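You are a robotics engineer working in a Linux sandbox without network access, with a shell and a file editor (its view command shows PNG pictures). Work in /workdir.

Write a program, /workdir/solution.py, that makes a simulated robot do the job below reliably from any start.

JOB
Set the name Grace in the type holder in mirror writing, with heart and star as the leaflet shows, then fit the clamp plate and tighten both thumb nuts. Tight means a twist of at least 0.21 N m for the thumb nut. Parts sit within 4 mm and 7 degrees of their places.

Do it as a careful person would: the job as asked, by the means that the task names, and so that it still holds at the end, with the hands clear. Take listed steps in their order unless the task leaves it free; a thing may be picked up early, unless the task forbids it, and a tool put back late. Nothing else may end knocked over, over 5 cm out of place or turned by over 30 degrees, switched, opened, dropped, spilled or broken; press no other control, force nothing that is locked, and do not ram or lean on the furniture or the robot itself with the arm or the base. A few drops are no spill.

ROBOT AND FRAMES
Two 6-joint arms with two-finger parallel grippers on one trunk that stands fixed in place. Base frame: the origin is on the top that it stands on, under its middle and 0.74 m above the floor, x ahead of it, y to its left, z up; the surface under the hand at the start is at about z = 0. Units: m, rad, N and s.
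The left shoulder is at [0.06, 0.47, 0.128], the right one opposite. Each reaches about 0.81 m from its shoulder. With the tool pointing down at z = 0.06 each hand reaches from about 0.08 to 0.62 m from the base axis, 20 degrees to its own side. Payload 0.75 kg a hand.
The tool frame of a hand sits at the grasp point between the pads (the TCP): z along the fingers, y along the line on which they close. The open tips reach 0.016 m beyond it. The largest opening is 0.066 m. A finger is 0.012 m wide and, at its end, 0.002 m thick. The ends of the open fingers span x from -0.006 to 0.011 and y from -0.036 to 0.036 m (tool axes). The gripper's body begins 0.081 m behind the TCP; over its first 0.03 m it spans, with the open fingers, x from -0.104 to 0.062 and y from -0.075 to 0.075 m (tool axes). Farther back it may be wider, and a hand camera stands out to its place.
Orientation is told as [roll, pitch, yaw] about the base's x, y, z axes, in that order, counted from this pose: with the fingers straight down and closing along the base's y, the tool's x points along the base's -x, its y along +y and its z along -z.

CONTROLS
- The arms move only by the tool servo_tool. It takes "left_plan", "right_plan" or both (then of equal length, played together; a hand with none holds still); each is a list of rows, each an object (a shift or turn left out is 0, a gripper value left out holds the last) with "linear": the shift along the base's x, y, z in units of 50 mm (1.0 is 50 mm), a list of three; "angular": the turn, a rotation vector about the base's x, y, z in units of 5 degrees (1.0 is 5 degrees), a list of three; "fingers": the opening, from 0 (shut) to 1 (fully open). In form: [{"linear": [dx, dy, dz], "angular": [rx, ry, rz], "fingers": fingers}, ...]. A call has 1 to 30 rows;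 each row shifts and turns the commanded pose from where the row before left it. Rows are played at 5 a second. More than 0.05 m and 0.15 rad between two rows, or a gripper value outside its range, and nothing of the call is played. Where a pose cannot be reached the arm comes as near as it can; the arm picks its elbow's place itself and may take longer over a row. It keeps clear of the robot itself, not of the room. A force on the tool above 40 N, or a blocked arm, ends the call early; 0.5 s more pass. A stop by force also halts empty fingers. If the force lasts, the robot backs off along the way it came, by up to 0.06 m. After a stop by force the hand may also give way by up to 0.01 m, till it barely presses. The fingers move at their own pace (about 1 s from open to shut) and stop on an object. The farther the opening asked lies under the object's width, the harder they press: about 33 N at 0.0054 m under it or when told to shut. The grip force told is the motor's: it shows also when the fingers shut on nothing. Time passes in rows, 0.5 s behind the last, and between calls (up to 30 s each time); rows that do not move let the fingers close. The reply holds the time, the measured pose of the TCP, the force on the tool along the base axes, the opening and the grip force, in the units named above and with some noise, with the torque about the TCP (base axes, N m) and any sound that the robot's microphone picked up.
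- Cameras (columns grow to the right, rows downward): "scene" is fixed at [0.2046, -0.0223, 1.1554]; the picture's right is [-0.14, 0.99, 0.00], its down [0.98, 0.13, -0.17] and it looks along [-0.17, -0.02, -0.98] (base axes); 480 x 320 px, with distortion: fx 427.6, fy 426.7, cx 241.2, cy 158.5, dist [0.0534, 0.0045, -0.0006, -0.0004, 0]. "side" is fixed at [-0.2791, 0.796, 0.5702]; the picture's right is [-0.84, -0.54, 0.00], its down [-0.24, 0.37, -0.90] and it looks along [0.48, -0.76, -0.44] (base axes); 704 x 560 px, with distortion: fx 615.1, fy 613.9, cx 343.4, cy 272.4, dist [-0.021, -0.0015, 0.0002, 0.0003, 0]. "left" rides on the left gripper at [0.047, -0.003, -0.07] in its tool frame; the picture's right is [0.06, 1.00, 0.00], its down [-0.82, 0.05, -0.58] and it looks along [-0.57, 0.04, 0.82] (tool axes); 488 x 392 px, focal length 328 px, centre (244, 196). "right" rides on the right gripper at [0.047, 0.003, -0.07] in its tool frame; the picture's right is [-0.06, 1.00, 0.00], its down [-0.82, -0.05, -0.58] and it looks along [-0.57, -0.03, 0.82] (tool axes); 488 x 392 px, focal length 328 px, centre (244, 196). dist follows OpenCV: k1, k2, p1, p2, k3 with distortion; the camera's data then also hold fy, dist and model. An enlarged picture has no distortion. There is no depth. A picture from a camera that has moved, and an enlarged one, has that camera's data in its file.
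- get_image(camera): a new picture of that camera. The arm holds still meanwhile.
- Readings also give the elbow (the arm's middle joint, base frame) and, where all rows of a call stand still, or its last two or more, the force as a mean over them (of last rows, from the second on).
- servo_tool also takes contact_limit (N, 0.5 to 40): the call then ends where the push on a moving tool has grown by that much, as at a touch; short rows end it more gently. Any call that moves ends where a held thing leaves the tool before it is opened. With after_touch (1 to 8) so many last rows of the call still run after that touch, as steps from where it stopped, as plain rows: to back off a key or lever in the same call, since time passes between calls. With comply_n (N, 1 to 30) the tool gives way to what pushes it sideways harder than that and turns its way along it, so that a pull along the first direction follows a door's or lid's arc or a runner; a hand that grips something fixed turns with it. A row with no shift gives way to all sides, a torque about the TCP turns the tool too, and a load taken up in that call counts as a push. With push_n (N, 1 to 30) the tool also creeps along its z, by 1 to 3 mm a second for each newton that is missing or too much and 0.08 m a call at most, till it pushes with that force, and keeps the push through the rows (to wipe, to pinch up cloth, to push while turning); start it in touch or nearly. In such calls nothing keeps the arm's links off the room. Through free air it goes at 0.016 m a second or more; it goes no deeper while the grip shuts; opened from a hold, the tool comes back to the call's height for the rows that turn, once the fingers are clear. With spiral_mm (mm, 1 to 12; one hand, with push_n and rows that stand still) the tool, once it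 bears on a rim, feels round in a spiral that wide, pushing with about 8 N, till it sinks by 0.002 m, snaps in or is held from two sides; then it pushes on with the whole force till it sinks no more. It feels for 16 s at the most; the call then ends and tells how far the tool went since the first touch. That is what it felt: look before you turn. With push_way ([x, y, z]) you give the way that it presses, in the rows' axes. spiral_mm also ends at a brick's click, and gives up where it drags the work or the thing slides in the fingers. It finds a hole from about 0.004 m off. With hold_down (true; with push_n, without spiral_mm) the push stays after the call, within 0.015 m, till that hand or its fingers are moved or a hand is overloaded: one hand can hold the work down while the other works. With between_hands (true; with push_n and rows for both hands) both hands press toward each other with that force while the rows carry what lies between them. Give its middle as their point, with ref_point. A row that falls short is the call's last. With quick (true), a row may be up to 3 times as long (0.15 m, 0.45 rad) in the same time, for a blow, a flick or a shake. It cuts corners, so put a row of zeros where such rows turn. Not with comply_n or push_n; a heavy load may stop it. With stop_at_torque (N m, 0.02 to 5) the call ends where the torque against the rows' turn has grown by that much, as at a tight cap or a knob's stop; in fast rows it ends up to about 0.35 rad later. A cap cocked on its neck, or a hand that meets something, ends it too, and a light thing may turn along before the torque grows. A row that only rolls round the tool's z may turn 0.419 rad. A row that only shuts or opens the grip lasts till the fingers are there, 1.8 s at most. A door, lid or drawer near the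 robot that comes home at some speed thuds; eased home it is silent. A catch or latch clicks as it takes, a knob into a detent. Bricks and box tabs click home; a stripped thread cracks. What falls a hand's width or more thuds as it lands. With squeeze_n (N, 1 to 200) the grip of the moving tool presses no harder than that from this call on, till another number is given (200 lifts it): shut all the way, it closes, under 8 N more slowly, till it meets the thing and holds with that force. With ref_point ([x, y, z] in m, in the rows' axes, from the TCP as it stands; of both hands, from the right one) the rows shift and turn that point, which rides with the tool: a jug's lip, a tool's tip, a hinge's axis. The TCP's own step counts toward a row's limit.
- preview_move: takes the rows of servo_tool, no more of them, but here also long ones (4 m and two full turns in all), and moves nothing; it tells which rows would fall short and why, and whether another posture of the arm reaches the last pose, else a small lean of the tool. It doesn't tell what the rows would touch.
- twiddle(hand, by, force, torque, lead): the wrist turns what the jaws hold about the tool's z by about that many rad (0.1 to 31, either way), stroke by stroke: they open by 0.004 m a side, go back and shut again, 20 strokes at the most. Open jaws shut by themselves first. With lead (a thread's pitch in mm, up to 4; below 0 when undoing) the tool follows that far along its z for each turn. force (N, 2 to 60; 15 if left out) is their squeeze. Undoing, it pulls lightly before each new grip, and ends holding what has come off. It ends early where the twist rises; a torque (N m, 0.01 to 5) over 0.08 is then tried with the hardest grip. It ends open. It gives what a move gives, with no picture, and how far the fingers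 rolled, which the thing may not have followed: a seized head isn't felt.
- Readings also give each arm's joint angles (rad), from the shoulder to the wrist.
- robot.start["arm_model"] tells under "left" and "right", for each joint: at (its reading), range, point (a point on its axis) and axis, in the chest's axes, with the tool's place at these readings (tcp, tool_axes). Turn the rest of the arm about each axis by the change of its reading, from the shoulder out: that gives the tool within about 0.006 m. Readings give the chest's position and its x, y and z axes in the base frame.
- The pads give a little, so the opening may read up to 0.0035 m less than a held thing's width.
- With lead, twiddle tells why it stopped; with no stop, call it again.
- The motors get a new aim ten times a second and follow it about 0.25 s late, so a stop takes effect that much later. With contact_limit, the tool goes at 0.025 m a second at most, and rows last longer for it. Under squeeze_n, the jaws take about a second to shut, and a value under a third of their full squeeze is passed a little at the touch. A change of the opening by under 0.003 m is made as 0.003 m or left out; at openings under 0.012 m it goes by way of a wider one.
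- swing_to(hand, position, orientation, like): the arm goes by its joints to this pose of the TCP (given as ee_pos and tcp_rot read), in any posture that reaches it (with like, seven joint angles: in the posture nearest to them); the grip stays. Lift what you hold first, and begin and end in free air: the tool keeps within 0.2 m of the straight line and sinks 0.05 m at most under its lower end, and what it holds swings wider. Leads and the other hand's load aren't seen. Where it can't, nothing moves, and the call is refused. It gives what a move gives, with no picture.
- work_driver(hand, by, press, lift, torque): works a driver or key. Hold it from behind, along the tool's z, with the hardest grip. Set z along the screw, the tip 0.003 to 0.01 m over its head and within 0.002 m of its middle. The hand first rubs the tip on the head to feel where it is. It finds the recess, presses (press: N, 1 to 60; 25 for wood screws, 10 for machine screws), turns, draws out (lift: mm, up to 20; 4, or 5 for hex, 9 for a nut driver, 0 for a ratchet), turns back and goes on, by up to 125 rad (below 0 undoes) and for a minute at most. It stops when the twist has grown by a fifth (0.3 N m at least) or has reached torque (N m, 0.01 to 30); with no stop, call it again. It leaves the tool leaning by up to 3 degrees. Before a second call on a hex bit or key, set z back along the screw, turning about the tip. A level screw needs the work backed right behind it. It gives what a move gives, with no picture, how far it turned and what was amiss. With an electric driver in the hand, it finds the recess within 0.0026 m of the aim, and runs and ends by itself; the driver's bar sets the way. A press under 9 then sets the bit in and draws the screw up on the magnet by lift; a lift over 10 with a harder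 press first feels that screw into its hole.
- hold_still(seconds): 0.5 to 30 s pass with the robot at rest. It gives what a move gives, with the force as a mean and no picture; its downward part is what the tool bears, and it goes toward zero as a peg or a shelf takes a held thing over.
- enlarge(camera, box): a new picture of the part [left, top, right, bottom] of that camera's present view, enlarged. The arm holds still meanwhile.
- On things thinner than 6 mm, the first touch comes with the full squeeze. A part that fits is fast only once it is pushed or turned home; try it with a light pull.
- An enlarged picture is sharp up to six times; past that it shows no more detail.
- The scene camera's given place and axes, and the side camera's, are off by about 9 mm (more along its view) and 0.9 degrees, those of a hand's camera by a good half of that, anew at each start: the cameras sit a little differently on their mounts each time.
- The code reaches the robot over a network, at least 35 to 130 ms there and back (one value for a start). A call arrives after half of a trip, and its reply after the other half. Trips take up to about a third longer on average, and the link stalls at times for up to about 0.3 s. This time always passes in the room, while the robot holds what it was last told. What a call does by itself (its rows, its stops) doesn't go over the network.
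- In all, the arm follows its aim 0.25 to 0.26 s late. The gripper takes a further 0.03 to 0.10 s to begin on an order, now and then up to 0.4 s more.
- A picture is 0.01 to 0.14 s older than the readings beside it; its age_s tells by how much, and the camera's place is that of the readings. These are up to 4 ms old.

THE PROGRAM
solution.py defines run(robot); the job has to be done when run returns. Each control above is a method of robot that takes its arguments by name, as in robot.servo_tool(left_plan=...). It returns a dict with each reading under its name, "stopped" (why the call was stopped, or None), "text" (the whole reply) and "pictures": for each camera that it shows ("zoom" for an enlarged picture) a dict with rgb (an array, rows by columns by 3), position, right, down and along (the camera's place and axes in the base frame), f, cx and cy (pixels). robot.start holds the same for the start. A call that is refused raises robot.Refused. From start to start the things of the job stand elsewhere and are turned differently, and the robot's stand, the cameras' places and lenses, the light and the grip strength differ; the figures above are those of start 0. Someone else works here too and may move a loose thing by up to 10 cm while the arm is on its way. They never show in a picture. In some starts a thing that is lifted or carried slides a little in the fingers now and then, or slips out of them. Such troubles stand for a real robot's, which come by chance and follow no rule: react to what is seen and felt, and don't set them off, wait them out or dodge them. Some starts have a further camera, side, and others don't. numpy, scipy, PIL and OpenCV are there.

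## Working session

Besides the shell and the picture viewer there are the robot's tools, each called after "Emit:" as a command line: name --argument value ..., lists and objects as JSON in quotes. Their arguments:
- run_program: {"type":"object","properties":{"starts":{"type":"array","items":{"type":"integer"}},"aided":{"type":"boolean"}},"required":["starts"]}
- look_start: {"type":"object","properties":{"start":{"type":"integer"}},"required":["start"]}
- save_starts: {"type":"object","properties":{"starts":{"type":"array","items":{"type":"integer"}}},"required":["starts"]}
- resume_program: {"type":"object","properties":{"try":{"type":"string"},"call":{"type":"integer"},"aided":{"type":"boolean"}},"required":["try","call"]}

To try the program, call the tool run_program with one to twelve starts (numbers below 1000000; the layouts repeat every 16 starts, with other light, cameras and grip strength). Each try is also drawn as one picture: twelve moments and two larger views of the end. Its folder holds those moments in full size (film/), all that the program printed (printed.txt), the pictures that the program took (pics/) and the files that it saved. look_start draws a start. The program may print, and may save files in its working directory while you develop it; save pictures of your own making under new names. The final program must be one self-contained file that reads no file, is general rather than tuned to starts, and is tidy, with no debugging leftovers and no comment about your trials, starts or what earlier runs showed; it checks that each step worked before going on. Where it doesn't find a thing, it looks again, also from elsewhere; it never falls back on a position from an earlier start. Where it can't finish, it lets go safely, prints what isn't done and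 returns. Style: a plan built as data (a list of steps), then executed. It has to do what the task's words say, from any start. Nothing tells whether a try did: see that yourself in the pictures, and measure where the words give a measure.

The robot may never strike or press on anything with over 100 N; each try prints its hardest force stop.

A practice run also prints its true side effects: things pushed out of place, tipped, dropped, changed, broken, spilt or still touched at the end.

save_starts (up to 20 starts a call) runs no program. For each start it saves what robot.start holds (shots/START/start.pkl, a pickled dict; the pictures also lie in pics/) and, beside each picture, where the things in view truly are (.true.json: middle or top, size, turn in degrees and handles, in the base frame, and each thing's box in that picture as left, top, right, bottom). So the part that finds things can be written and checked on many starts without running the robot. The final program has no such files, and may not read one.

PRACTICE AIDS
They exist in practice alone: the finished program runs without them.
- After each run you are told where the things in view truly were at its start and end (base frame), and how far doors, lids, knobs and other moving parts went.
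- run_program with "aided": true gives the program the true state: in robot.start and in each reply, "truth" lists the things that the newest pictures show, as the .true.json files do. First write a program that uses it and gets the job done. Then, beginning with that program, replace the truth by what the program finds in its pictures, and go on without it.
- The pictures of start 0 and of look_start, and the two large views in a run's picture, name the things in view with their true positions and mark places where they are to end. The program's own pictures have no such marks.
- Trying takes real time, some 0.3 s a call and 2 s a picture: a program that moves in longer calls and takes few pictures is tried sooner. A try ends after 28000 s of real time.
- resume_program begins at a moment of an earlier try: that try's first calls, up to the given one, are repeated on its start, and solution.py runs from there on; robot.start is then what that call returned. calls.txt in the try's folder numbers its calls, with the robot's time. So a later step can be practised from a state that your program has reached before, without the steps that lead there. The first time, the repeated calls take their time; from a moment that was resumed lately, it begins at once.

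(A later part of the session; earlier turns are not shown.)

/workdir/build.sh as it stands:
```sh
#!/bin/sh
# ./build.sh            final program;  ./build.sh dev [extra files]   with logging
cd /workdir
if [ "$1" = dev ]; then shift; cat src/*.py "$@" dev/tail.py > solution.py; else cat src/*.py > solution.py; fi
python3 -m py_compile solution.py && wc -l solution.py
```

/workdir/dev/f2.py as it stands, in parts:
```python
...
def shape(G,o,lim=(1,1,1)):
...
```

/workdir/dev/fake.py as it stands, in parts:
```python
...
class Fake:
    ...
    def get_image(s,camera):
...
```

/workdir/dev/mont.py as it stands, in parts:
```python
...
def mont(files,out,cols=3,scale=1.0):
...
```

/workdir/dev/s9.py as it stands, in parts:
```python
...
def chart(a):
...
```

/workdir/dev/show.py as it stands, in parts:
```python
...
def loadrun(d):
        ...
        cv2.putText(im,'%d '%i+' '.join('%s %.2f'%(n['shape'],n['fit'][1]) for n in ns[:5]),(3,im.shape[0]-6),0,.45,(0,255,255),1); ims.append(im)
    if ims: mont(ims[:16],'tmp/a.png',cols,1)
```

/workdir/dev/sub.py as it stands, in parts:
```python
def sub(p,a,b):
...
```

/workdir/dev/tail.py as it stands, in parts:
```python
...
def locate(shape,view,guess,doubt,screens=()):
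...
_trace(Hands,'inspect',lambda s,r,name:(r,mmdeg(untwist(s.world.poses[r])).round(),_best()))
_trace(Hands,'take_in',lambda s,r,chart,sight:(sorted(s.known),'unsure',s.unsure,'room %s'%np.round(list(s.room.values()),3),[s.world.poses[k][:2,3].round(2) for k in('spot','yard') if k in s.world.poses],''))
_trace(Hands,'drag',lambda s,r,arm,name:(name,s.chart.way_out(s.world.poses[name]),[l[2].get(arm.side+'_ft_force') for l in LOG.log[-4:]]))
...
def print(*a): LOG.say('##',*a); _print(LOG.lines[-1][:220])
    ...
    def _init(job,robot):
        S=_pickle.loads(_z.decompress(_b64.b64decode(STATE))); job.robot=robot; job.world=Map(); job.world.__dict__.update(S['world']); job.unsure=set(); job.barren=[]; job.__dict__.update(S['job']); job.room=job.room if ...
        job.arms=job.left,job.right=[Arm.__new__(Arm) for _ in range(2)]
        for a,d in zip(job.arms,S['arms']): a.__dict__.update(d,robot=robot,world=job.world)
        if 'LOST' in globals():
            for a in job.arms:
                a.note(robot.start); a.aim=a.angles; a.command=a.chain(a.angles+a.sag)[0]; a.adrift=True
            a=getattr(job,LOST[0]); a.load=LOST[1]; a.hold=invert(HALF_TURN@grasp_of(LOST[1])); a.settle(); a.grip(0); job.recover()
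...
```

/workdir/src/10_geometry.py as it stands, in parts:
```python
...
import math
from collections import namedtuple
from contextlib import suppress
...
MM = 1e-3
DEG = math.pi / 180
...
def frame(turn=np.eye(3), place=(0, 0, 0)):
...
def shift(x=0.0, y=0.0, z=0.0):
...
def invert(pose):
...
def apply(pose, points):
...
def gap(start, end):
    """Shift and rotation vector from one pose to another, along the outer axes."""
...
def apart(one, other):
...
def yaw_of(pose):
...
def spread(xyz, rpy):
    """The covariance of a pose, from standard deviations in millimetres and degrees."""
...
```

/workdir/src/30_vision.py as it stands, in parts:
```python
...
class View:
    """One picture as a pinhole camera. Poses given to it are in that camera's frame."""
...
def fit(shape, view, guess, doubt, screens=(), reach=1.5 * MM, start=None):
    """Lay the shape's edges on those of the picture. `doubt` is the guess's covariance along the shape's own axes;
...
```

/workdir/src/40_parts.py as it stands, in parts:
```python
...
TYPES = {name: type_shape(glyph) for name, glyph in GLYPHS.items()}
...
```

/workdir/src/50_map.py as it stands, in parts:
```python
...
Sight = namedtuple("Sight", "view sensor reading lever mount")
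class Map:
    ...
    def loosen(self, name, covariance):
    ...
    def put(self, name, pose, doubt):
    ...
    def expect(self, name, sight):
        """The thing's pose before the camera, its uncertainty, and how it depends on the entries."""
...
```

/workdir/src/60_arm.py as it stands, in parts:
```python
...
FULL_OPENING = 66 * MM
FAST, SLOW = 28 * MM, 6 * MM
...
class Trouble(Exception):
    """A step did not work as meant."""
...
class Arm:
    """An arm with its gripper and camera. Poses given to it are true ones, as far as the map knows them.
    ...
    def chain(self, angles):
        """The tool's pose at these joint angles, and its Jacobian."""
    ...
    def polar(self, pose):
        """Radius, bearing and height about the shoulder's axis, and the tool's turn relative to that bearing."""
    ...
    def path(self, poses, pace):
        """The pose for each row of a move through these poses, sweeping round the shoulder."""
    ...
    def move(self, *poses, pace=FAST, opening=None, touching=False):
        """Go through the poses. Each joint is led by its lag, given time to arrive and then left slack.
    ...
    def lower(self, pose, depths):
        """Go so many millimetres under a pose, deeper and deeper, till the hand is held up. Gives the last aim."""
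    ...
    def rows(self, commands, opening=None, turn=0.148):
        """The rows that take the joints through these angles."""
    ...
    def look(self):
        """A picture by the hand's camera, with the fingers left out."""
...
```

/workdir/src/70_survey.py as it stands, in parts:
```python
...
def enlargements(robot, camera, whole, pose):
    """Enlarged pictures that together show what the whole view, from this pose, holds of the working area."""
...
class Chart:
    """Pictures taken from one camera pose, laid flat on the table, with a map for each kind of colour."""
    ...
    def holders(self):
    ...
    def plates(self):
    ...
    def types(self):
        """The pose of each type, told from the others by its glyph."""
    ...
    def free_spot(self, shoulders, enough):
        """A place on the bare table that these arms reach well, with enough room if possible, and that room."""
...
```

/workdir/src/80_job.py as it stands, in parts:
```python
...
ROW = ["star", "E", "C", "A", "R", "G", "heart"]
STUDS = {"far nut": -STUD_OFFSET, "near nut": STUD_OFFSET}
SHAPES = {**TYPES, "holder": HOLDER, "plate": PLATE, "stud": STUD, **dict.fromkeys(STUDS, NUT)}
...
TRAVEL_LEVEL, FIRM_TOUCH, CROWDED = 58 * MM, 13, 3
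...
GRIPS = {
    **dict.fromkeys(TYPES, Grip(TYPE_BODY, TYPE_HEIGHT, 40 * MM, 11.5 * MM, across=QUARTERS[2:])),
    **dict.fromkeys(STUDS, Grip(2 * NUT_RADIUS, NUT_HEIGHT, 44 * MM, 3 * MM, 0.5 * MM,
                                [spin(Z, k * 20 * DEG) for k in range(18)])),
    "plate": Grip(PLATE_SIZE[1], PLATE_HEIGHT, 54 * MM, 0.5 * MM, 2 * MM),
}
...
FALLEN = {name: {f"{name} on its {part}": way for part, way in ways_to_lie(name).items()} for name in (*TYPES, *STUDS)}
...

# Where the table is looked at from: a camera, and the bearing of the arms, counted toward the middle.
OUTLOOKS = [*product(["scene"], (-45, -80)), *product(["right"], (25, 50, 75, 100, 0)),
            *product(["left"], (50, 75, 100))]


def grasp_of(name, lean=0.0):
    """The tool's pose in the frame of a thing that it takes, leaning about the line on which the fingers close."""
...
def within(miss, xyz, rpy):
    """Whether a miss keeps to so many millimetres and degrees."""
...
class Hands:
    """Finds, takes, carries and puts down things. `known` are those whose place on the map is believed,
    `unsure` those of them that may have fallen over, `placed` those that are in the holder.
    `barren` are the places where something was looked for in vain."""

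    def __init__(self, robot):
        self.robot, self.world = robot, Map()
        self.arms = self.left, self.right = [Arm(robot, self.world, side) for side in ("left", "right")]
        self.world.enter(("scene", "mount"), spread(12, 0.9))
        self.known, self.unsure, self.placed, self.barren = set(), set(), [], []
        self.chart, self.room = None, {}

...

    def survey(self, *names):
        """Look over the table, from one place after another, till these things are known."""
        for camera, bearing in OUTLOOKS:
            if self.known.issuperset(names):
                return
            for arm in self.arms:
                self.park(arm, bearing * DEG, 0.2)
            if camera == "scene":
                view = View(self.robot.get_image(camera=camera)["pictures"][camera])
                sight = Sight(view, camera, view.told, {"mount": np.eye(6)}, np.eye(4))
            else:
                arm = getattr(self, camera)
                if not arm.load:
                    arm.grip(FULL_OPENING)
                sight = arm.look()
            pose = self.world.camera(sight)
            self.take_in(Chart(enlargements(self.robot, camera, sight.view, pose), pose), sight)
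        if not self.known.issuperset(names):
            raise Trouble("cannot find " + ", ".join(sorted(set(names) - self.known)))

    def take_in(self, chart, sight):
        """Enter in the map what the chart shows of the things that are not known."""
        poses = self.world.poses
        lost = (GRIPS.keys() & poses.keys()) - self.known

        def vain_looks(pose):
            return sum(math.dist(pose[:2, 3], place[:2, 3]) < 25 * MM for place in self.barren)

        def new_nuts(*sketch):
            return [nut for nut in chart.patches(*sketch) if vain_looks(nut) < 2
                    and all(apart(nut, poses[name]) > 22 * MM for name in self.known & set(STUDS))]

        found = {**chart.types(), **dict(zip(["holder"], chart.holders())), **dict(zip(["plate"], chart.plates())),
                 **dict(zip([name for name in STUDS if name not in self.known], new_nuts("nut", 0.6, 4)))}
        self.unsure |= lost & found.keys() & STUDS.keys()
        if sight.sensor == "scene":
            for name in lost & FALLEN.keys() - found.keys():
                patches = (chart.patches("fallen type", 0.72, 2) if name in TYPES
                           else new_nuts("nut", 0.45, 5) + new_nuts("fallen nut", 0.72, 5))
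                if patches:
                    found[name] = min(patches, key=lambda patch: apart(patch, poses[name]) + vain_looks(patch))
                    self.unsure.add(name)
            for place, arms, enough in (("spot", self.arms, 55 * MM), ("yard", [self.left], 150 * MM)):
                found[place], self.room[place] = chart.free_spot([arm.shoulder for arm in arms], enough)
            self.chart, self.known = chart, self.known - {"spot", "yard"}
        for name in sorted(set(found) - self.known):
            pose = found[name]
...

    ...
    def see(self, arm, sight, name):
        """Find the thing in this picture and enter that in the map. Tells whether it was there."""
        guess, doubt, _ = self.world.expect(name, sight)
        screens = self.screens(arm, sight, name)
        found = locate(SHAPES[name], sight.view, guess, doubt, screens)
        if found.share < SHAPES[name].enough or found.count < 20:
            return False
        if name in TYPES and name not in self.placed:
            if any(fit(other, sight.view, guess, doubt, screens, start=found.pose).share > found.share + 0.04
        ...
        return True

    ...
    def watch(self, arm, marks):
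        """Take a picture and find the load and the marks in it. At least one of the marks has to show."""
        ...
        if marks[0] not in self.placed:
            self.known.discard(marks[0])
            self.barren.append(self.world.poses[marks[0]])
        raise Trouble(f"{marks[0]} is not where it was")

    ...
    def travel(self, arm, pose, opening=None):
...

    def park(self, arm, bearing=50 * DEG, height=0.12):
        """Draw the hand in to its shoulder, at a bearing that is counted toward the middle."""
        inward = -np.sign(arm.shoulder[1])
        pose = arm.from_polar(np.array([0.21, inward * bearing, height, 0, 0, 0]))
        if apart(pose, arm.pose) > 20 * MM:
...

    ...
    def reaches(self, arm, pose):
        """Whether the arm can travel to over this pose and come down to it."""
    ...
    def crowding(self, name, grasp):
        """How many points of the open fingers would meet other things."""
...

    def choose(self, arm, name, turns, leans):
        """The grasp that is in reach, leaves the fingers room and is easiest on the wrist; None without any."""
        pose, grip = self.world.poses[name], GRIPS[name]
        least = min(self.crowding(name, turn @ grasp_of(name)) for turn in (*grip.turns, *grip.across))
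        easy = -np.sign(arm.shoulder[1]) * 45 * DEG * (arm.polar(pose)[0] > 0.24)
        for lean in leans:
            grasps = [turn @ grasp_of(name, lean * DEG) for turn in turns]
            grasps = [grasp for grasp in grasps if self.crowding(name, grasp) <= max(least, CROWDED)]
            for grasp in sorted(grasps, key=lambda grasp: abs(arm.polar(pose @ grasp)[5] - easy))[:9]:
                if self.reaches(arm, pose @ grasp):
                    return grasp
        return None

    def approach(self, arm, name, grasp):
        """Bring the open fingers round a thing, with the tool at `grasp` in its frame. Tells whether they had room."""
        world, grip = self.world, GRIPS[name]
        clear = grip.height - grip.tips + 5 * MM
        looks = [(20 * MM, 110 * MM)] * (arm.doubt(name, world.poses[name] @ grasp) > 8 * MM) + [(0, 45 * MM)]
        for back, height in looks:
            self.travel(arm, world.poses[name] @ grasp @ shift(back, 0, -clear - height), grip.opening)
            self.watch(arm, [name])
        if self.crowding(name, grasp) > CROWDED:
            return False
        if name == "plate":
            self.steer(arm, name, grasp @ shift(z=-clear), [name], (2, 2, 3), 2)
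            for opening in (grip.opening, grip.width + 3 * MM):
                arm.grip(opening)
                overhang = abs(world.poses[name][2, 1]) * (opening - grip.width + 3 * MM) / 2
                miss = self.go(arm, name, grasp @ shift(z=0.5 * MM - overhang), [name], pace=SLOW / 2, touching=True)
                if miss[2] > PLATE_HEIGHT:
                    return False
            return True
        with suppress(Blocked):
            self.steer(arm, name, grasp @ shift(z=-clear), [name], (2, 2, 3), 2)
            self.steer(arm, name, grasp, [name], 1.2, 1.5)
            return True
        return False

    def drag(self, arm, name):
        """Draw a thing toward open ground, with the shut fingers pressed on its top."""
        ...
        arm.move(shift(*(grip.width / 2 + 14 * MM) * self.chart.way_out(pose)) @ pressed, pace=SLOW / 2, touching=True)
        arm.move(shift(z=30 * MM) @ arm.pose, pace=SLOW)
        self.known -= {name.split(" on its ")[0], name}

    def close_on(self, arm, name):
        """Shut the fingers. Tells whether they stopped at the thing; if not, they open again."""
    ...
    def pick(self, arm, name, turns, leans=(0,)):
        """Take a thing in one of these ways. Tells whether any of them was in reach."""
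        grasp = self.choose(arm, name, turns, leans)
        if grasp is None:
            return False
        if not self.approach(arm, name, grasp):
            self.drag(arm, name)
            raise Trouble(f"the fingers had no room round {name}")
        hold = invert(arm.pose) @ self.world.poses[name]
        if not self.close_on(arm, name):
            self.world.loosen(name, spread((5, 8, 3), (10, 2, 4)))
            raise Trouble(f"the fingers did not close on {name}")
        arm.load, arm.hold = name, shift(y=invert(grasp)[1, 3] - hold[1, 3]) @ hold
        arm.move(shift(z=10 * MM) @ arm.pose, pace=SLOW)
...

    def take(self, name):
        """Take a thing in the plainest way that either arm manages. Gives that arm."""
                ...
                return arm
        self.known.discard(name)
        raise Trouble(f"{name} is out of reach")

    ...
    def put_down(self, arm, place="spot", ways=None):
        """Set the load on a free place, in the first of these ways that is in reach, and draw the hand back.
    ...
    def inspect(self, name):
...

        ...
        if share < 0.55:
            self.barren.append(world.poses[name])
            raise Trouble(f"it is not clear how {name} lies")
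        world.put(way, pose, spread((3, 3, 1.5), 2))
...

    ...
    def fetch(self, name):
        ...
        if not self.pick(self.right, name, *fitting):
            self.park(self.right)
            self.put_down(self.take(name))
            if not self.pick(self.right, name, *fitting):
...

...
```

```bash
cd /workdir && python3 - <<'E'
import sys; sys.path.insert(0,'dev')
from sub import sub
P='src/80_job.py'
sub(P,'''# Where the table is looked at from: a camera, and the bearing of the arms, counted toward the middle.
OUTLOOKS = [*product(["scene"], (-45, -80)), *product(["right"], (25, 50, 75, 100, 0)),
            *product(["left"], (50, 75, 100))]
''','''# How far a loose thing may be turned, tilted or shifted if it does not fit where it is expected.
ASTRAY = {**dict.fromkeys(TYPES, spread((4, 4, 3), (12, 8, 70))), "plate": spread((5, 5, 6), (18, 3, 3))}

# Where the table is looked at from: a camera, and the bearing of the arms, counted toward the middle.
OUTLOOKS = [*product(["scene"], (-45, -80)), *product(["right"], (15, 45, 75, 110)), *product(["left"], (40, 70, 100))]
''')
sub(P,'''    `barren` are the places where something was looked for in vain."""''','''    `barren` holds for each thing the places where it was looked for in vain."""''')
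sub(P,'''set(), set(), [], []
''','''set(), set(), [], defaultdict(list)
''')
sub('src/10_geometry.py','import namedtuple','import defaultdict, namedtuple')
s=open(P).read(); a=s.index('    def survey(self'); b=s.index('        for name in sorted(set(found) - self.known):')
s=s[:a]+'''    def survey(self, *names):
        """Look over the table, from one place after another, till these things are known."""
        for camera, bearing in OUTLOOKS:
            if self.known.issuperset(names):
                return
            for arm in self.arms:
                self.park(arm, bearing * DEG, *((0.28, 20 * DEG) if arm.side == camera else (0.2,)))
            if camera == "scene":
                view = View(self.robot.get_image(camera=camera)["pictures"][camera])
                sight = Sight(view, camera, view.told, {"mount": np.eye(6)}, np.eye(4))
            else:
                arm = getattr(self, camera)
                if not arm.load:
                    arm.grip(FULL_OPENING)
                sight = arm.look()
            pose = self.world.camera(sight)
            self.take_in(Chart(enlargements(self.robot, camera, sight.view, pose), pose), sight, names)
        if not self.known.issuperset(names):
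            self.barren.clear()
            raise Trouble("cannot find " + ", ".join(sorted(set(names) - self.known)))

    def missed(self, name):
        """Note that a thing was not to be had where the map has it."""
        self.known.discard(name)
        self.barren[name].append(self.world.poses[name])

    def take_in(self, chart, sight, wanted):
        """Enter in the map what the chart shows of the things that are not known."""
        poses = self.world.poses
        lost = (GRIPS.keys() & poses.keys()) - self.known

        def vain_looks(name, pose):
            return sum(math.dist(pose[:2, 3], place[:2, 3]) < 25 * MM for place in self.barren[name])

        def new_nuts(*sketch):
            return [nut for nut in chart.patches(*sketch) if all(vain_looks(name, nut) < 2 for name in STUDS)
                    and all(apart(nut, poses[name]) > 22 * MM for name in self.known & STUDS.keys())]

        nuts = new_nuts("nut", 0.45 if STUDS.keys() & wanted else 0.6, 5)
        found = {**chart.types(), **dict(zip(["holder"], chart.holders())), **dict(zip(["plate"], chart.plates())),
                 **dict(zip([name for name in STUDS if name not in self.known], nuts))}
        found = {name: pose for name, pose in found.items() if name == "holder" or vain_looks(name, pose) < 2}
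        self.unsure |= lost & found.keys() & STUDS.keys()
        if sight.sensor == "scene":
            for name in lost & FALLEN.keys() - found.keys():
                patches = chart.patches("fallen type", 0.72, 2) if name in TYPES else new_nuts("fallen nut", 0.72, 5)
                if patches:
                    found[name] = min(patches, key=lambda patch: apart(patch, poses[name]) + vain_looks(name, patch))
                    self.unsure.add(name)
            for place, arms, enough in (("spot", self.arms, 55 * MM), ("yard", [self.left], 150 * MM)):
                found[place], self.room[place] = chart.free_spot([arm.shoulder for arm in arms], enough)
            self.chart, self.known = chart, self.known - {"spot", "yard"}
'''+s[b:]
open(P,'w').write(s)
sub(P,'''        guess, doubt, _ = self.world.expect(name, sight)
        screens = self.screens(arm, sight, name)
        found = locate(SHAPES[name], sight.view, guess, doubt, screens)
        if found.share < SHAPES[name].enough or found.count < 20:
            return False
''','''        shape, screens = SHAPES[name], self.screens(arm, sight, name)
        guess, doubt, _ = self.world.expect(name, sight)
        found = locate(shape, sight.view, guess, doubt, screens)
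        if found.share < 0.75 and name in ASTRAY and name not in self.placed:
            other = locate(shape, sight.view, guess, doubt + ASTRAY[name], screens)
            if other.share > 0.7 and other.count > 1.2 * found.count:
                self.world.put(name, self.world.camera(sight) @ other.pose, spread(3, 3))
                guess, doubt, _ = self.world.expect(name, sight)
                found = fit(shape, sight.view, guess, doubt, screens)
        if found.share < shape.enough or found.count < 20:
            return False
''')
sub(P,'''            self.known.discard(marks[0])
            self.barren.append(self.world.poses[marks[0]])
''','''            self.missed(marks[0])
''')
sub(P,'''    def park(self, arm, bearing=50 * DEG, height=0.12):''','''    def park(self, arm, bearing=50 * DEG, height=0.12, lean=0.0):''')
sub(P,'inward * bearing, height, 0, 0, 0]','inward * bearing, height, 0, lean, 0]')
s=open(P).read(); a=s.index('    def choose(self'); b=s.index('        if name == "plate":\n            self.steer')
s=s[:a]+'''    def choose(self, arm, name, turns, leans):
        """The grasp that is in reach, leaves the fingers room and is easiest on the wrist; None without any.
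        Where room is short, the thing is taken higher up."""
        pose, grip = self.world.poses[name], GRIPS[name]
        lifts = [shift(z=part * (grip.height - grip.tips)) for part in (0, 0.2, 0.4)]
        least = min(self.crowding(name, lifts[-1] @ turn @ grasp_of(name)) for turn in (*grip.turns, *grip.across))
        easy = -np.sign(arm.shoulder[1]) * 45 * DEG * (arm.polar(pose)[0] > 0.24)
        for lean, lift in product(leans, lifts):
            grasps = [lift @ turn @ grasp_of(name, lean * DEG) for turn in turns]
            grasps = [grasp for grasp in grasps if self.crowding(name, grasp) <= max(least, CROWDED)]
            for grasp in sorted(grasps, key=lambda grasp: abs(arm.polar(pose @ grasp)[5] - easy))[:9]:
                if self.reaches(arm, pose @ grasp):
                    return grasp
        return None

    def size_up(self, arm, name, turns, leans):
        """Choose a grasp and look at the thing from over it; once more if it lies otherwise than was thought."""
        world, grip = self.world, GRIPS[name]
        for _ in range(2):
            thought, grasp = world.poses[name], self.choose(arm, name, turns, leans)
            if grasp is None:
                break
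            looks = [(20 * MM, 115 * MM)] * (arm.doubt(name, thought @ grasp) > 8 * MM) + [(0, 50 * MM)]
            for back, height in looks:
                above = grasp @ shift(back, 0, grip.tips - grip.height - height)
                self.travel(arm, (world.poses[name] if within(gap(thought, world.poses[name]), 99, 30) else thought) @ above, grip.opening)
                self.watch(arm, [name])
            if self.crowding(name, grasp) <= CROWDED and within(gap(thought, world.poses[name]), 25, 10):
                break
        return grasp

    def approach(self, arm, name, grasp):
        """Bring the open fingers round a thing, with the tool at `grasp` in its frame. Tells whether they had room."""
        world, grip = self.world, GRIPS[name]
        clear = grip.height - grip.tips + 5 * MM
        if self.crowding(name, grasp) > CROWDED:
            return False
'''+s[b:]
open(P,'w').write(s)
# simpler look loop: one look per round
s=open(P).read(); a=s.index('    def size_up(self'); b=s.index('    def approach(self')
s=s[:a]+'''    def size_up(self, arm, name, turns, leans):
        """Choose a grasp and look at the thing from over it: first from afar if its place is vague, and again
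        if it lies otherwise than was thought. Gives the grasp, or None."""
        world, grip = self.world, GRIPS[name]
        for looks in range(3):
            thought, grasp = world.poses[name], self.choose(arm, name, turns, leans)
            if grasp is None:
                break
            vague = not looks and arm.doubt(name, thought @ grasp) > 8 * MM
            back, height = (20 * MM, 115 * MM) if vague else (0, 50 * MM)
            self.travel(arm, thought @ grasp @ shift(back, 0, grip.tips - grip.height - height), grip.opening)
            self.watch(arm, [name])
            if not vague and self.crowding(name, grasp) <= CROWDED and within(gap(thought, world.poses[name]), 25, 10):
                break
        return grasp

'''+s[b:]
open(P,'w').write(s)
sub(P,'''        arm.move(shift(z=30 * MM) @ arm.pose, pace=SLOW)
        self.known -= {name.split(" on its ")[0], name}
''','''        arm.move(shift(z=30 * MM) @ arm.pose, pace=SLOW)
''')
sub(P,'''        grasp = self.choose(arm, name, turns, leans)
        if grasp is None:
            return False
        if not self.approach(arm, name, grasp):
            self.drag(arm, name)
            raise Trouble(f"the fingers had no room round {name}")
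        hold = invert(arm.pose) @ self.world.poses[name]
        if not self.close_on(arm, name):
            self.world.loosen(name, spread((5, 8, 3), (10, 2, 4)))
            raise Trouble(f"the fingers did not close on {name}")
''','''        grasp = self.size_up(arm, name, turns, leans)
        if grasp is None:
            self.park(arm)
            return False
        try:
            if not self.approach(arm, name, grasp):
                self.drag(arm, name)
                raise Trouble(f"the fingers had no room round {name}")
            hold = invert(arm.pose) @ self.world.poses[name]
            if not self.close_on(arm, name):
                raise Trouble(f"the fingers did not close on {name}")
        except Trouble:
            self.known.discard(name.split(" on its ")[0])
            raise
''')
sub(P,'''        self.known.discard(name)
        raise Trouble(f"{name} is out of reach")''','''        self.missed(name)
        raise Trouble(f"{name} is out of reach")''')
sub(P,'''            self.barren.append(world.poses[name])
            raise Trouble(f"it is not clear''','''            self.missed(name)
            raise Trouble(f"it is not clear''')
sub(P,'''            self.park(self.right)
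            self.put_down(self.take(name))''','''            self.put_down(self.take(name))''')
sub('dev/tail.py',"lambda s,r,chart,sight:(sorted","lambda s,r,chart,sight,w:(sorted")
sub('dev/tail.py',"job.barren=[]; job.__dict__.update(S['job']);","job.__dict__.update(S['job']); job.barren=defaultdict(list);")
E
./build.sh dev; awk '$1>=184 && $1<=330' runs/048_start143/trace.txt | grep -v " go \|swing" | sed 's/\[.A., .*\] unsure/unsure/' | cut -c1-260;  python3 dev/show.py 048_start143 258 262 1 3 | tail -4
```

```text
1761 solution.py
184 t203   ! servo_tool stopped in row 4 (left hand): the held thing left the tool; the commanded pose is now the measured one []
184 t203 ## set the type A: the left arm was stopped: stopped in row 4 (left hand): the held thing left the tool; the commanded pose is now the measured one
207 t220   take_in unsure set() room [0.05 0.15] [array([ 0.15, -0.05]), array([0.38, 0.3 ])] 
208 t233   pick right A False [  0.   0.   0.   0. 180.   0.] 0.04
221 t249   pick left A True [ -2.3   0.  -27.7  -0.1   0.1   0.2] 0.0202
223 t252   ! servo_tool stopped in row 6 (left hand): the held thing left the tool; the commanded pose is now the measured one []
223 t252 ## set the type A: the left arm was stopped: stopped in row 6 (left hand): the held thing left the tool; the commanded pose is now the measured one
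247 t270   take_in unsure {'A'} room [0.05 0.15] [array([ 0.15, -0.05]), array([0.38, 0.3 ])] 
253 t294   inspect A on its end [200. 155.   4.   2.   6. -64.] {'A': (0.24, 0.2, 0.27), 'side': (0.61, 0.65, 0.58), ' end': (0.65, 0.77, 0.52), 'head': (0.55, 0.51, 0.58)}
262 t306 ## set the type A: A on its end is not where it was
283 t317   take_in unsure {'A'} room [0.05 0.15] [array([ 0.15, -0.04]), array([0.39, 0.3 ])] 
289 t341   inspect A on its end [197. 144.   8. -10.  -2.  28.] {'A': (0.25, 0.23, 0.27), 'side': (0.61, 0.69, 0.53), ' end': (0.64, 0.47, 0.82), 'head': (0.49, 0.38, 0.6)}
294 t351 ## set the type A: A on its end is not where it was
316 t366   take_in unsure {'A'} room [0.05 0.16] [array([ 0.15, -0.05]), array([0.38, 0.3 ])] 
322 t389   inspect A on its side [207. 146.   6.  -4.  -6. 119.] {'A': (0.22, 0.23, 0.21), 'side': (0.65, 0.77, 0.52), ' end': (0.54, 0.49, 0.6), 'head': (0.5, 0.46, 0.54)}
322 t389   pick left A on its side False [  0.   0.   0.   0. 180.   0.] 0.0659
322 t389   pick right A on its side False [  0.   0.   0.   0. 180.   0.] 0.04
258 A on its end 0.47 60 [ 0.38 -0.41  0.11 -0.21 -0.15  0.86] sig [0.7 0.7 1.3 0.8 0.9 1.2] 0.1
260 A on its end 0.47 60 [ 0.46 -0.02 -0.14  0.05  0.03 -0.15] sig [0.4 0.4 0.7 0.6 0.6 0.7] 0.1
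262 A on its end 0.44 56 [ 0.13  0.06  0.08 -0.01 -0.04  0.01] sig [0.2 0.2 0.4 0.5 0.5 0.6] 0.0
262 A on its end 0.45 57 [ 0.29  0.07  0.01 -0.05 -0.14 -0.03] sig [3.  3.  3.  0.7 0.7 0.8] 0.0
```

```bash
cd /workdir && awk '$1>=322 && $1<=450' runs/048_start143/trace.txt | grep -v " go \|swing" | sed 's/\[.A., .*\] unsure/unsure/' | cut -c1-200 | head -20; cat > dev/v1.py <<'E'
# python3 dev/v1.py RUN scale cols calls... : raw pictures, cropped round the middle
from show import *
d=glob.glob('runs/'+sys.argv[1]+'*')[0]; L,N,P=loadrun(d); sc=float(sys.argv[2]); ims=[]
for c in map(int,sys.argv[4:]):
    i=min(k for k in P if k>=c); im=cv2.imread(P[i])[20:280,110:380]; im=cv2.resize(im,None,fx=sc,fy=sc,interpolation=cv2.INTER_CUBIC); cv2.putText(im,str(i),(3,15),0,.5,(0,255,255),1); ims.append(im)
mont(ims,'tmp/a.png',int(sys.argv[3]),1)
E
python3 dev/v1.py 048_start143 1.3 4 248 251 256 262 284 287 294 318
```

```text
322 t389   inspect A on its side [207. 146.   6.  -4.  -6. 119.] {'A': (0.22, 0.23, 0.21), 'side': (0.65, 0.77, 0.52), ' end': (0.54, 0.49, 0.6), 'head': (0.5, 0.46, 0.54)}
322 t389   pick left A on its side False [  0.   0.   0.   0. 180.   0.] 0.0659
322 t389   pick right A on its side False [  0.   0.   0.   0. 180.   0.] 0.04
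339 t411   pick left A on its side True [  1.2   0.2 -25.1  -1.1 -11.   -3. ] 0.0248
354 t436   put_down left yard [3.6, -3.4, 0.5]
366 t450   pick left A on its side True [ -7.1   0.1 -22.1  -0.4  41.7  -0.3] 0.0202
375 t467   put_down left yard [0.5, -0.3, -0.5]
380 t480   inspect A [ 392.  306.   -2.    2.   -2. -118.] {'A': (0.86, 0.83, 0.89), 'side': (0.4, 0.43, 0.36), ' end': (0.51, 0.5, 0.53), 'head': (0.52, 0.48, 0.56)}
380 t480   pick right A False [  0.   0.   0.   0. 180.   0.] 0.04
391 t499   pick left A True [ -2.    0.  -28.2  -0.3   0.    0.3] 0.0202
410 t513   take_in unsure set() room [0.05 0.15] [array([ 0.15, -0.04]), array([0.39, 0.3 ])] 
418 t539   put_down left [0.0, -1.2, -1.7]
433 t557   pick right A True [ -1.3   0.  -29.2   0.6  -0.3 179.9] 0.0202
435 t560   hover A0.85 HO0.74 E0.92 C0.82 rowX [-52.1 -34.2 -18.3]
439 t564   enter [2.2 0.  0. ]
```

View /workdir/tmp/a.png

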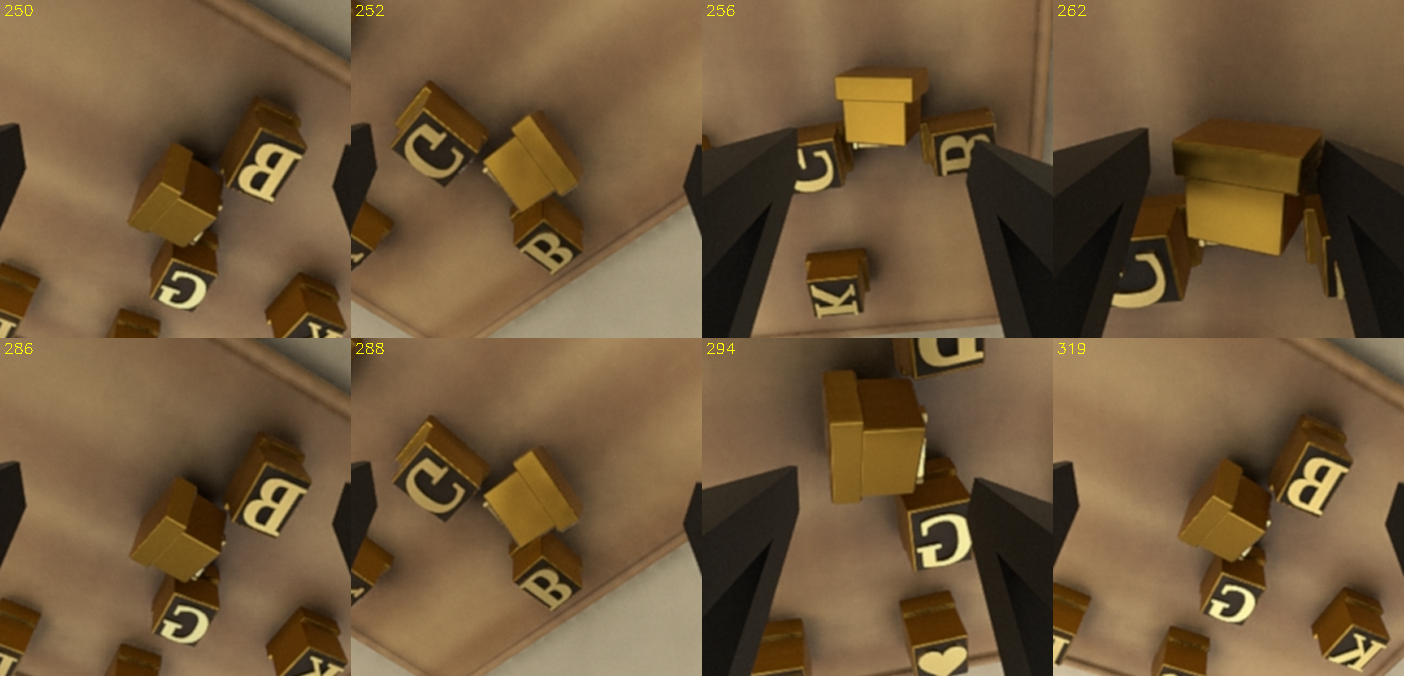

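```bash
cd /workdir && cat > dev/e16.py <<'E'

# dev: perception only (aided): survey, then the first looks at each thing
NAMES={'star':'star type','heart':'heart type','plate':'clamp plate','holder':'type holder',**{k:'letter %s type'%k.lower() for k in 'ABCEGKR'},**dict.fromkeys(STUDS,'thumb nut')}
def _off(job,name):
    T=[t for l in LOG.log for t in (l[2].get('truth') or []) if t['name']==NAMES[name]]; p=job.world.poses[name]
    if not T: return '?'
    mid=apply(p,{'holder':(.063,0,0)}.get(name,(0,0,.01)))
    t=min(T,key=lambda t:math.dist(t['centre'][:2],mid[:2])); per=180 if name=='plate' else 360
    return '%.0f/%.0f'%(math.dist(t['centre'][:2],mid[:2])*1e3,0 if name in STUDS else (yaw_of(p)/DEG-t['yaw']+per/2)%per-per/2)
WANT=ROW+['plate',*STUDS]
def _hands(job,_):
    global OUTLOOKS
    keep=OUTLOOKS
    for o in keep[2:]:
        OUTLOOKS=[o]; job.known=set(); job.world.poses={}
        with suppress(Trouble): job.survey('nothing')
        print(o,' '.join('%s %s'%(n[:3],_off(job,n)) for n in sorted(job.known)))
    OUTLOOKS=keep; job.known=set(); job.world.poses={}
def _scene(job,_):
    job.survey('holder','spot'); a=set(job.known); job.survey(*WANT)
    print('scene',' '.join('%s%s %s'%(n[:3],'' if n in a else '*',_off(job,n)) for n in WANT+['holder']))
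OUT=[]
def _look(job,name):
    job.survey(name)
    for arm in (job.left,job.right) if name in ROW else (job.right,job.left):
        k=len(LOG.notes); g=job.size_up(arm,name,GRIPS[name].turns,(0,20,-20))
        if g is not None: break
    F=[n for n in LOG.notes[k:] if n['kind']=='fit']
    OUT.append('%s %s %s%s'%(name[:3],','.join('%.2f'%n['fit'][1] for n in F),_off(job,name),' r%.0f'%(math.asin(job.world.poses[name][2,1])/DEG) if name=='plate' else ''))
    if name==ROW[-1]: job.park(job.left)
    if name=='near nut': print(' | '.join(OUT))
TRIES=3
PLAN=PLAN[:1]+([('hands',_hands,None)] if HANDS else [])+[('scene',_scene,None)]+[(n,_look,n) for n in ['star','E','heart']+WANT[7:]]
E
echo "HANDS=1" > tmp/flag.py; ./build.sh dev tmp/flag.py dev/e16.py; sed -n 1,12p dev/aid.py
```

```text
1795 solution.py

NAMES={'star type':'star','heart type':'heart',**{f'letter {c.lower()} type':c for c in 'ABCEGKR'}}
def aided(job):
    w=job.world; T=job.robot.start['truth']; job.obst=[]; job.nuts=[]
    for t in T:
        n=t['name']; c=np.array(t['centre']); yaw=(t.get('yaw') or 0)*DEG
        if n in NAMES: w.shapes[NAMES[n]]=TYPES[NAMES[n]]; w.put(NAMES[n],level((*c[:2],CASE_FLOOR),yaw),spread((6,6,.3),(.1,.1,3)))
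        if n=='type holder': w.shapes['holder']=HOLDER; w.put('holder',level((c[0],c[1]+.0625,HOLDER_LEVEL),yaw),spread((6,6,.3),(.1,.1,1)))
        if n=='clamp plate': w.shapes['plate']=PLATE; w.put('plate',level(c-Z*.0025,yaw),spread((6,6,2),(3,3,3)))
        if n=='thumb nut': job.nuts.append(c)
        if n not in NAMES:
            sz=t['size']; job.obst+=[apply(level(c,yaw),(a*sz[0],b*sz[1],0))[:2] for a in np.linspace(-.5,.5,15) for b in np.linspace(-.5,.5,15)]
```

Emit:
run_program --starts '[144,150,142,147]' --aided true

```text
start 144: the program ran to its end; ended at 202 s after 151 calls; force stops 0; side effects: none; picture: runs/049_start144/film.png
truly, at the start (base frame, m): star type middle [0.094, 0.135, 0.017], turned -64.0 degrees; letter e type middle [0.092, 0.256, 0.017], turned -67.0 degrees; letter c type middle [0.187, 0.18, 0.017], turned -64.0 degrees; letter a type middle [0.139, 0.279, 0.017], turned -67.0 degrees; letter r type middle [0.046, 0.234, 0.017], turned -67.0 degrees; letter g type middle [0.117, 0.207, 0.017], turned -61.0 degrees; heart type middle [0.07, 0.184, 0.017], turned -61.0 degrees; clamp plate middle [-0.099, -0.104, 0.003], turned 4.0 degrees; thumb nut middle [0.219, 0.017, 0.008], turned -115.0 degrees; thumb nut middle [-0.035, -0.212, 0.008], turned -129.0 degrees; foil reel middle [0.45, -0.72, 0.03], turned -83.0 degrees; leaflet middle [0.361, -0.172, 0.133], turned -91.0 degrees; plate rest middle [0.21, -0.27, 0.007], turned -90.0 degrees; letter b type middle [0.163, 0.23, 0.017], turned -61.0 degrees; notebook middle [0.45, 0.52, 0.007], turned -97.0 degrees; type case middle [0.117, 0.207, 0.004], turned -64.0 degrees
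truly, at the end (base frame, m): star type middle [0.094, 0.135, 0.017], turned -64.0 degrees; letter e type middle [0.092, 0.256, 0.017], turned -67.0 degrees; letter c type middle [0.187, 0.18, 0.017], turned -64.0 degrees; letter a type middle [0.139, 0.279, 0.017], turned -67.0 degrees; letter r type middle [0.046, 0.234, 0.017], turned -67.0 degrees; letter g type middle [0.117, 0.207, 0.017], turned -61.0 degrees; heart type middle [0.07, 0.184, 0.017], turned -61.0 degrees; clamp plate middle [-0.099, -0.104, 0.003], turned 4.0 degrees; thumb nut middle [0.219, 0.017, 0.008], turned -115.0 degrees; thumb nut middle [-0.035, -0.212, 0.008], turned -129.0 degrees; plate rest middle [0.21, -0.27, 0.007], turned -90.0 degrees; letter b type middle [0.163, 0.23, 0.017], turned -61.0 degrees; type case middle [0.117, 0.207, 0.004], turned -64.0 degrees; leaflet middle [0.361, -0.172, 0.133], turned -91.0 degrees; letter k type middle [0.141, 0.157, 0.017], turned -64.0 degrees; type holder middle [0.1, -0.163, 0.024], turned -90.0 degrees
17 t19 ## ('right', 15) 
30 t32 ## ('right', 45) hol 29/0
43 t48 ## ('right', 75) far 28/0 hol 25/2 nea 37/0
56 t64 ## ('right', 110) far 29/0 hol 22/4 pla 35/2
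69 t84 ## ('left', 40) A 9/2 E 10/2 G 10/1 R 11/2 hea 10/1
82 t98 ## ('left', 70) A 10/2 B 9/-4 C 10/4 E 10/-3 G 10/1 K 10/-1 R 10/-3 far 16/0 hea 10/-4 sta 10/-1
95 t112 ## ('left', 100) A 12/2 B 11/1 E 12/2 G 11/1 R 11/2 hea 11/-4 sta 10/-1
123 t134 ## scene sta 26/-1 E 26/2 C 27/-1 A 26/2 R 26/2 G 27/1 hea 26/1 pla 25/2 far 28/0 nea 25/0 hol 28/0
149 t194 ## sta 0.86,0.78 6/-1 | E 0.77 6/-0 | hea 0.76 7/-0 | pla 1.00,0.92 10/1 r-0 | far 0.99 9/0 | nea 0.97 9/0
151 t202 ## Done.
calls 152 time 201.8 cpu 65.2

start 150: the program ran to its end; ended at 202 s after 143 calls; force stops 0; side effects: none; picture: runs/049_start150/film.png
truly, at the start (base frame, m): star type middle [0.213, 0.08, 0.017], turned -111.0 degrees; letter e type middle [0.3, 0.165, 0.017], turned -114.0 degrees; letter c type middle [0.31, 0.044, 0.017], turned -111.0 degrees; letter a type middle [0.349, 0.147, 0.017], turned -114.0 degrees; letter r type middle [0.252, 0.183, 0.017], turned -114.0 degrees; letter g type middle [0.281, 0.114, 0.017], turned -108.0 degrees; heart type middle [0.232, 0.132, 0.017], turned -108.0 degrees; clamp plate middle [0.354, -0.367, 0.016], turned 103.0 degrees; thumb nut middle [0.086, -0.197, 0.008], turned 130.0 degrees; thumb nut middle [0.424, -0.107, 0.008], turned 77.0 degrees; letter b type middle [0.33, 0.095, 0.017], turned -108.0 degrees; type case middle [0.281, 0.114, 0.004], turned -111.0 degrees; letter k type middle [0.262, 0.062, 0.017], turned -111.0 degrees; type holder middle [0.25, -0.213, 0.024], turned -90.0 degrees; leaflet middle [0.566, -0.262, 0.133], turned -86.0 degrees; plate rest middle [0.333, -0.337, 0.007], turned -97.0 degrees
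truly, at the end (base frame, m): star type middle [0.213, 0.08, 0.017], turned -111.0 degrees; letter e type middle [0.3, 0.165, 0.017], turned -114.0 degrees; letter c type middle [0.31, 0.044, 0.017], turned -111.0 degrees; letter a type middle [0.349, 0.147, 0.017], turned -114.0 degrees; letter r type middle [0.252, 0.183, 0.017], turned -114.0 degrees; letter g type middle [0.281, 0.114, 0.017], turned -108.0 degrees; heart type middle [0.232, 0.132, 0.017], turned -108.0 degrees; clamp plate middle [0.354, -0.367, 0.016], turned 103.0 degrees; thumb nut middle [0.086, -0.197, 0.008], turned 130.0 degrees; thumb nut middle [0.424, -0.107, 0.008], turned 77.0 degrees; type holder middle [0.25, -0.213, 0.024], turned -90.0 degrees; plate rest middle [0.333, -0.337, 0.007], turned -97.0 degrees; type case middle [0.281, 0.114, 0.004], turned -111.0 degrees; letter b type middle [0.33, 0.095, 0.017], turned -108.0 degrees; letter k type middle [0.262, 0.062, 0.017], turned -111.0 degrees; leaflet middle [0.566, -0.262, 0.133], turned -86.0 degrees
17 t22 ## ('right', 15) pla 20/-1
30 t37 ## ('right', 45) far 22/0 hol 19/0 pla 18/-1
43 t54 ## ('right', 75) far 24/0 hol 28/0
56 t71 ## ('right', 110) far 27/0
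69 t89 ## ('left', 40) A 19/4 B 23/3 E 21/4 G 27/3 R 24/4
82 t103 ## ('left', 70) A 23/4 B 18/8 C 14/6 E 20/4 G 18/3 K 16/6 R 21/4 hea 18/3 sta 17/6
95 t117 ## ('left', 100) 
114 t138 ## scene sta 11/1 E 13/-1 C 10/-4 A 13/-1 R 13/-1 G 12/3 hea 12/-2 pla 5/-1 far 9/0 nea 5/0 hol 3/0
141 t194 ## sta 0.83,0.80 3/0 | E 0.82 3/0 | hea 0.79 3/0 | pla 0.97,0.89 6/1 r17 | far 0.97 8/0 | nea 0.98 5/0
143 t202 ## Done.
calls 144 time 202.1 cpu 64.1

start 142: the program ran to its end; ended at 199 s after 143 calls; force stops 0; side effects: none; picture: runs/049_start142/film.png
truly, at the start (base frame, m): star type middle [0.179, 0.005, 0.017], turned -88.0 degrees; letter e type middle [0.226, 0.118, 0.017], turned -91.0 degrees; letter c type middle [0.283, 0.01, 0.017], turned -88.0 degrees; letter a type middle [0.278, 0.12, 0.017], turned -91.0 degrees; letter r type middle [0.174, 0.115, 0.017], turned -91.0 degrees; letter g type middle [0.228, 0.063, 0.017], turned -85.0 degrees; heart type middle [0.176, 0.06, 0.017], turned -85.0 degrees; clamp plate middle [0.427, -0.072, 0.003], turned 95.0 degrees; thumb nut middle [0.122, -0.114, 0.008], turned -29.0 degrees; thumb nut middle [0.132, -0.359, 0.008], turned 171.0 degrees; letter b type middle [0.28, 0.065, 0.017], turned -85.0 degrees; letter k type middle [0.231, 0.008, 0.017], turned -88.0 degrees; type case middle [0.228, 0.063, 0.004], turned -88.0 degrees; type holder middle [0.3, -0.263, 0.024], turned -90.0 degrees; leaflet middle [0.627, -0.191, 0.133], turned -86.0 degrees; plate rest middle [0.41, -0.37, 0.007], turned -90.0 degrees
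truly, at the end (base frame, m): star type middle [0.179, 0.005, 0.017], turned -88.0 degrees; letter e type middle [0.226, 0.118, 0.017], turned -91.0 degrees; letter c type middle [0.283, 0.01, 0.017], turned -88.0 degrees; letter a type middle [0.278, 0.12, 0.017], turned -91.0 degrees; letter r type middle [0.174, 0.115, 0.017], turned -91.0 degrees; letter g type middle [0.228, 0.063, 0.017], turned -85.0 degrees; heart type middle [0.176, 0.06, 0.017], turned -85.0 degrees; clamp plate middle [0.427, -0.072, 0.003], turned 95.0 degrees; thumb nut middle [0.122, -0.114, 0.008], turned -29.0 degrees; thumb nut middle [0.132, -0.359, 0.008], turned 171.0 degrees; type holder middle [0.3, -0.263, 0.024], turned -90.0 degrees; plate rest middle [0.41, -0.37, 0.007], turned -90.0 degrees; type case middle [0.228, 0.063, 0.004], turned -88.0 degrees; letter b type middle [0.28, 0.065, 0.017], turned -85.0 degrees; letter k type middle [0.231, 0.008, 0.017], turned -88.0 degrees
17 t23 ## ('right', 15) 
30 t37 ## ('right', 45) far 21/0 hol 27/0
43 t54 ## ('right', 75) C 35/-2 far 29/0 hol 30/2 nea 21/0 sta 31/3
56 t71 ## ('right', 110) far 38/0
69 t88 ## ('left', 40) A 4/1
82 t102 ## ('left', 70) A 4/1 B 5/0 C 6/-2 E 4/1 G 4/0 K 6/-2 R 3/1 hea 4/0 sta 5/-2
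95 t116 ## ('left', 100) hea 5/0 sta 7/73
114 t137 ## scene sta 28/-2 E 29/1 C 27/-2 A 28/1 R 29/1 G 28/0 hea 28/0 pla 26/1 far 28/0 nea 26/0 hol 29/0
141 t194 ## sta 0.85,0.79 2/-1 | E 0.79 1/-0 | hea 0.74,0.74 1/0 | pla 0.89,0.92 3/1 r-1 | far 0.96 2/0 | nea 0.99 2/0
143 t199 ## Done.
calls 144 time 199.2 cpu 66.0

start 147: the program ran to its end; ended at 197 s after 143 calls; force stops 0; side effects: none; picture: runs/049_start147/film.png
truly, at the start (base frame, m): star type middle [0.178, 0.11, 0.017], turned -118.0 degrees; letter e type middle [0.275, 0.184, 0.017], turned -121.0 degrees; letter c type middle [0.27, 0.062, 0.017], turned -118.0 degrees; letter a type middle [0.321, 0.159, 0.017], turned -121.0 degrees; letter r type middle [0.229, 0.208, 0.017], turned -121.0 degrees; letter g type middle [0.25, 0.135, 0.017], turned -115.0 degrees; heart type middle [0.204, 0.159, 0.017], turned -115.0 degrees; clamp plate middle [0.339, -0.271, 0.017], turned -101.0 degrees; thumb nut middle [0.131, -0.365, 0.008], turned 163.0 degrees; thumb nut middle [0.423, -0.184, 0.008], turned 30.0 degrees; letter b type middle [0.296, 0.111, 0.017], turned -115.0 degrees; type holder middle [0.25, -0.213, 0.024], turned -90.0 degrees; type case middle [0.25, 0.135, 0.004], turned -118.0 degrees; letter k type middle [0.224, 0.086, 0.017], turned -118.0 degrees; plate rest middle [0.339, -0.271, 0.007], turned -101.0 degrees; leaflet middle [0.569, -0.225, 0.133], turned -90.0 degrees
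truly, at the end (base frame, m): star type middle [0.178, 0.11, 0.017], turned -118.0 degrees; letter e type middle [0.275, 0.184, 0.017], turned -121.0 degrees; letter c type middle [0.27, 0.062, 0.017], turned -118.0 degrees; letter a type middle [0.321, 0.159, 0.017], turned -121.0 degrees; letter r type middle [0.229, 0.208, 0.017], turned -121.0 degrees; letter g type middle [0.25, 0.135, 0.017], turned -115.0 degrees; heart type middle [0.204, 0.159, 0.017], turned -115.0 degrees; clamp plate middle [0.339, -0.271, 0.017], turned -101.0 degrees; thumb nut middle [0.131, -0.365, 0.008], turned 163.0 degrees; thumb nut middle [0.423, -0.184, 0.008], turned 30.0 degrees; type holder middle [0.25, -0.213, 0.024], turned -90.0 degrees; plate rest middle [0.339, -0.271, 0.007], turned -101.0 degrees; type case middle [0.25, 0.135, 0.004], turned -118.0 degrees; letter b type middle [0.296, 0.111, 0.017], turned -115.0 degrees; letter k type middle [0.224, 0.086, 0.017], turned -118.0 degrees; leaflet middle [0.569, -0.225, 0.133], turned -90.0 degrees
17 t22 ## ('right', 15) far 42/0 hol 30/0 pla 30/-1
30 t38 ## ('right', 45) C 47/-7 far 33/0 hol 29/0 nea 24/0 pla 31/-1
43 t56 ## ('right', 75) far 28/0 hol 34/0
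56 t72 ## ('right', 110) 
69 t90 ## ('left', 40) A 5/1 B 7/0 E 6/1 G 8/0 R 6/1
82 t104 ## ('left', 70) A 8/1 B 7/0 C 6/-2 E 7/1 G 7/0 K 6/-2 R 6/1 hea 6/0 sta 6/3
95 t118 ## ('left', 100) sta 10/3
115 t139 ## scene sta 20/3 E 21/1 C 20/3 A 22/1 R 21/1 G 21/0 hea 21/0 pla 18/-1 far 22/0 nea 22/0 hol 19/0
141 t192 ## sta 0.80,0.79 3/2 | E 0.82 1/1 | hea 0.80 2/1 | pla 0.93,0.90 1/-2 r0 | far 0.97 2/0 | nea 0.96 3/0
143 t197 ## Done.
calls 144 time 196.9 cpu 65.4
```

```bash
cd /workdir && cat > dev/e17.py <<'E'

# dev: drop each part once on purpose, at a random point of its carry
import random as _random
_due={}; _play0=Arm.play
def _play1(arm,rows,**o):
    name=arm.load
    if not _due: _random.seed(int(abs(arm.robot.start['left_ee_pos'][0])*1e4)+SEED); _due['x']=0
    if name in DROPPED and len(rows)>2 and 'fingers' not in rows[0]:
        if name not in _due: _due[name]=('left',2) if name in TYPES and _random.random()<.15 else ('right',_random.choice([2,2,3,3,4,4,5] if name in TYPES else [2,2,3,4]))
        side,k=_due[name]
        if side==arm.side and k>0:
            _due[name]=side,k-1
            if k==1:
                i=_random.randrange(max(0,len(rows)-12),len(rows)-2); part=rows[:i]+[{**r,'fingers':min(1,(GRIPS[name].width+14*MM)/FULL_OPENING)} for r in rows[i:i+2]]
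                _play0(arm,part); arm.aim,arm.command,arm.adrift=arm.angles,arm.chain(arm.angles+arm.sag/2)[0],True
                arm.grip(0); H=invert(arm.world.poses['holder'])@arm.pose@arm.hold
                raise Trouble('dropped on purpose at %s'%(H[:3,3]*1e3).round())
    return _play0(arm,rows,**o)
Arm.play=_play1
E
echo "SEED=1; DROPPED=ROW+['plate',*STUDS]" > tmp/flag.py; ./build.sh dev tmp/flag.py dev/e17.py
```

```text
1781 solution.py
```

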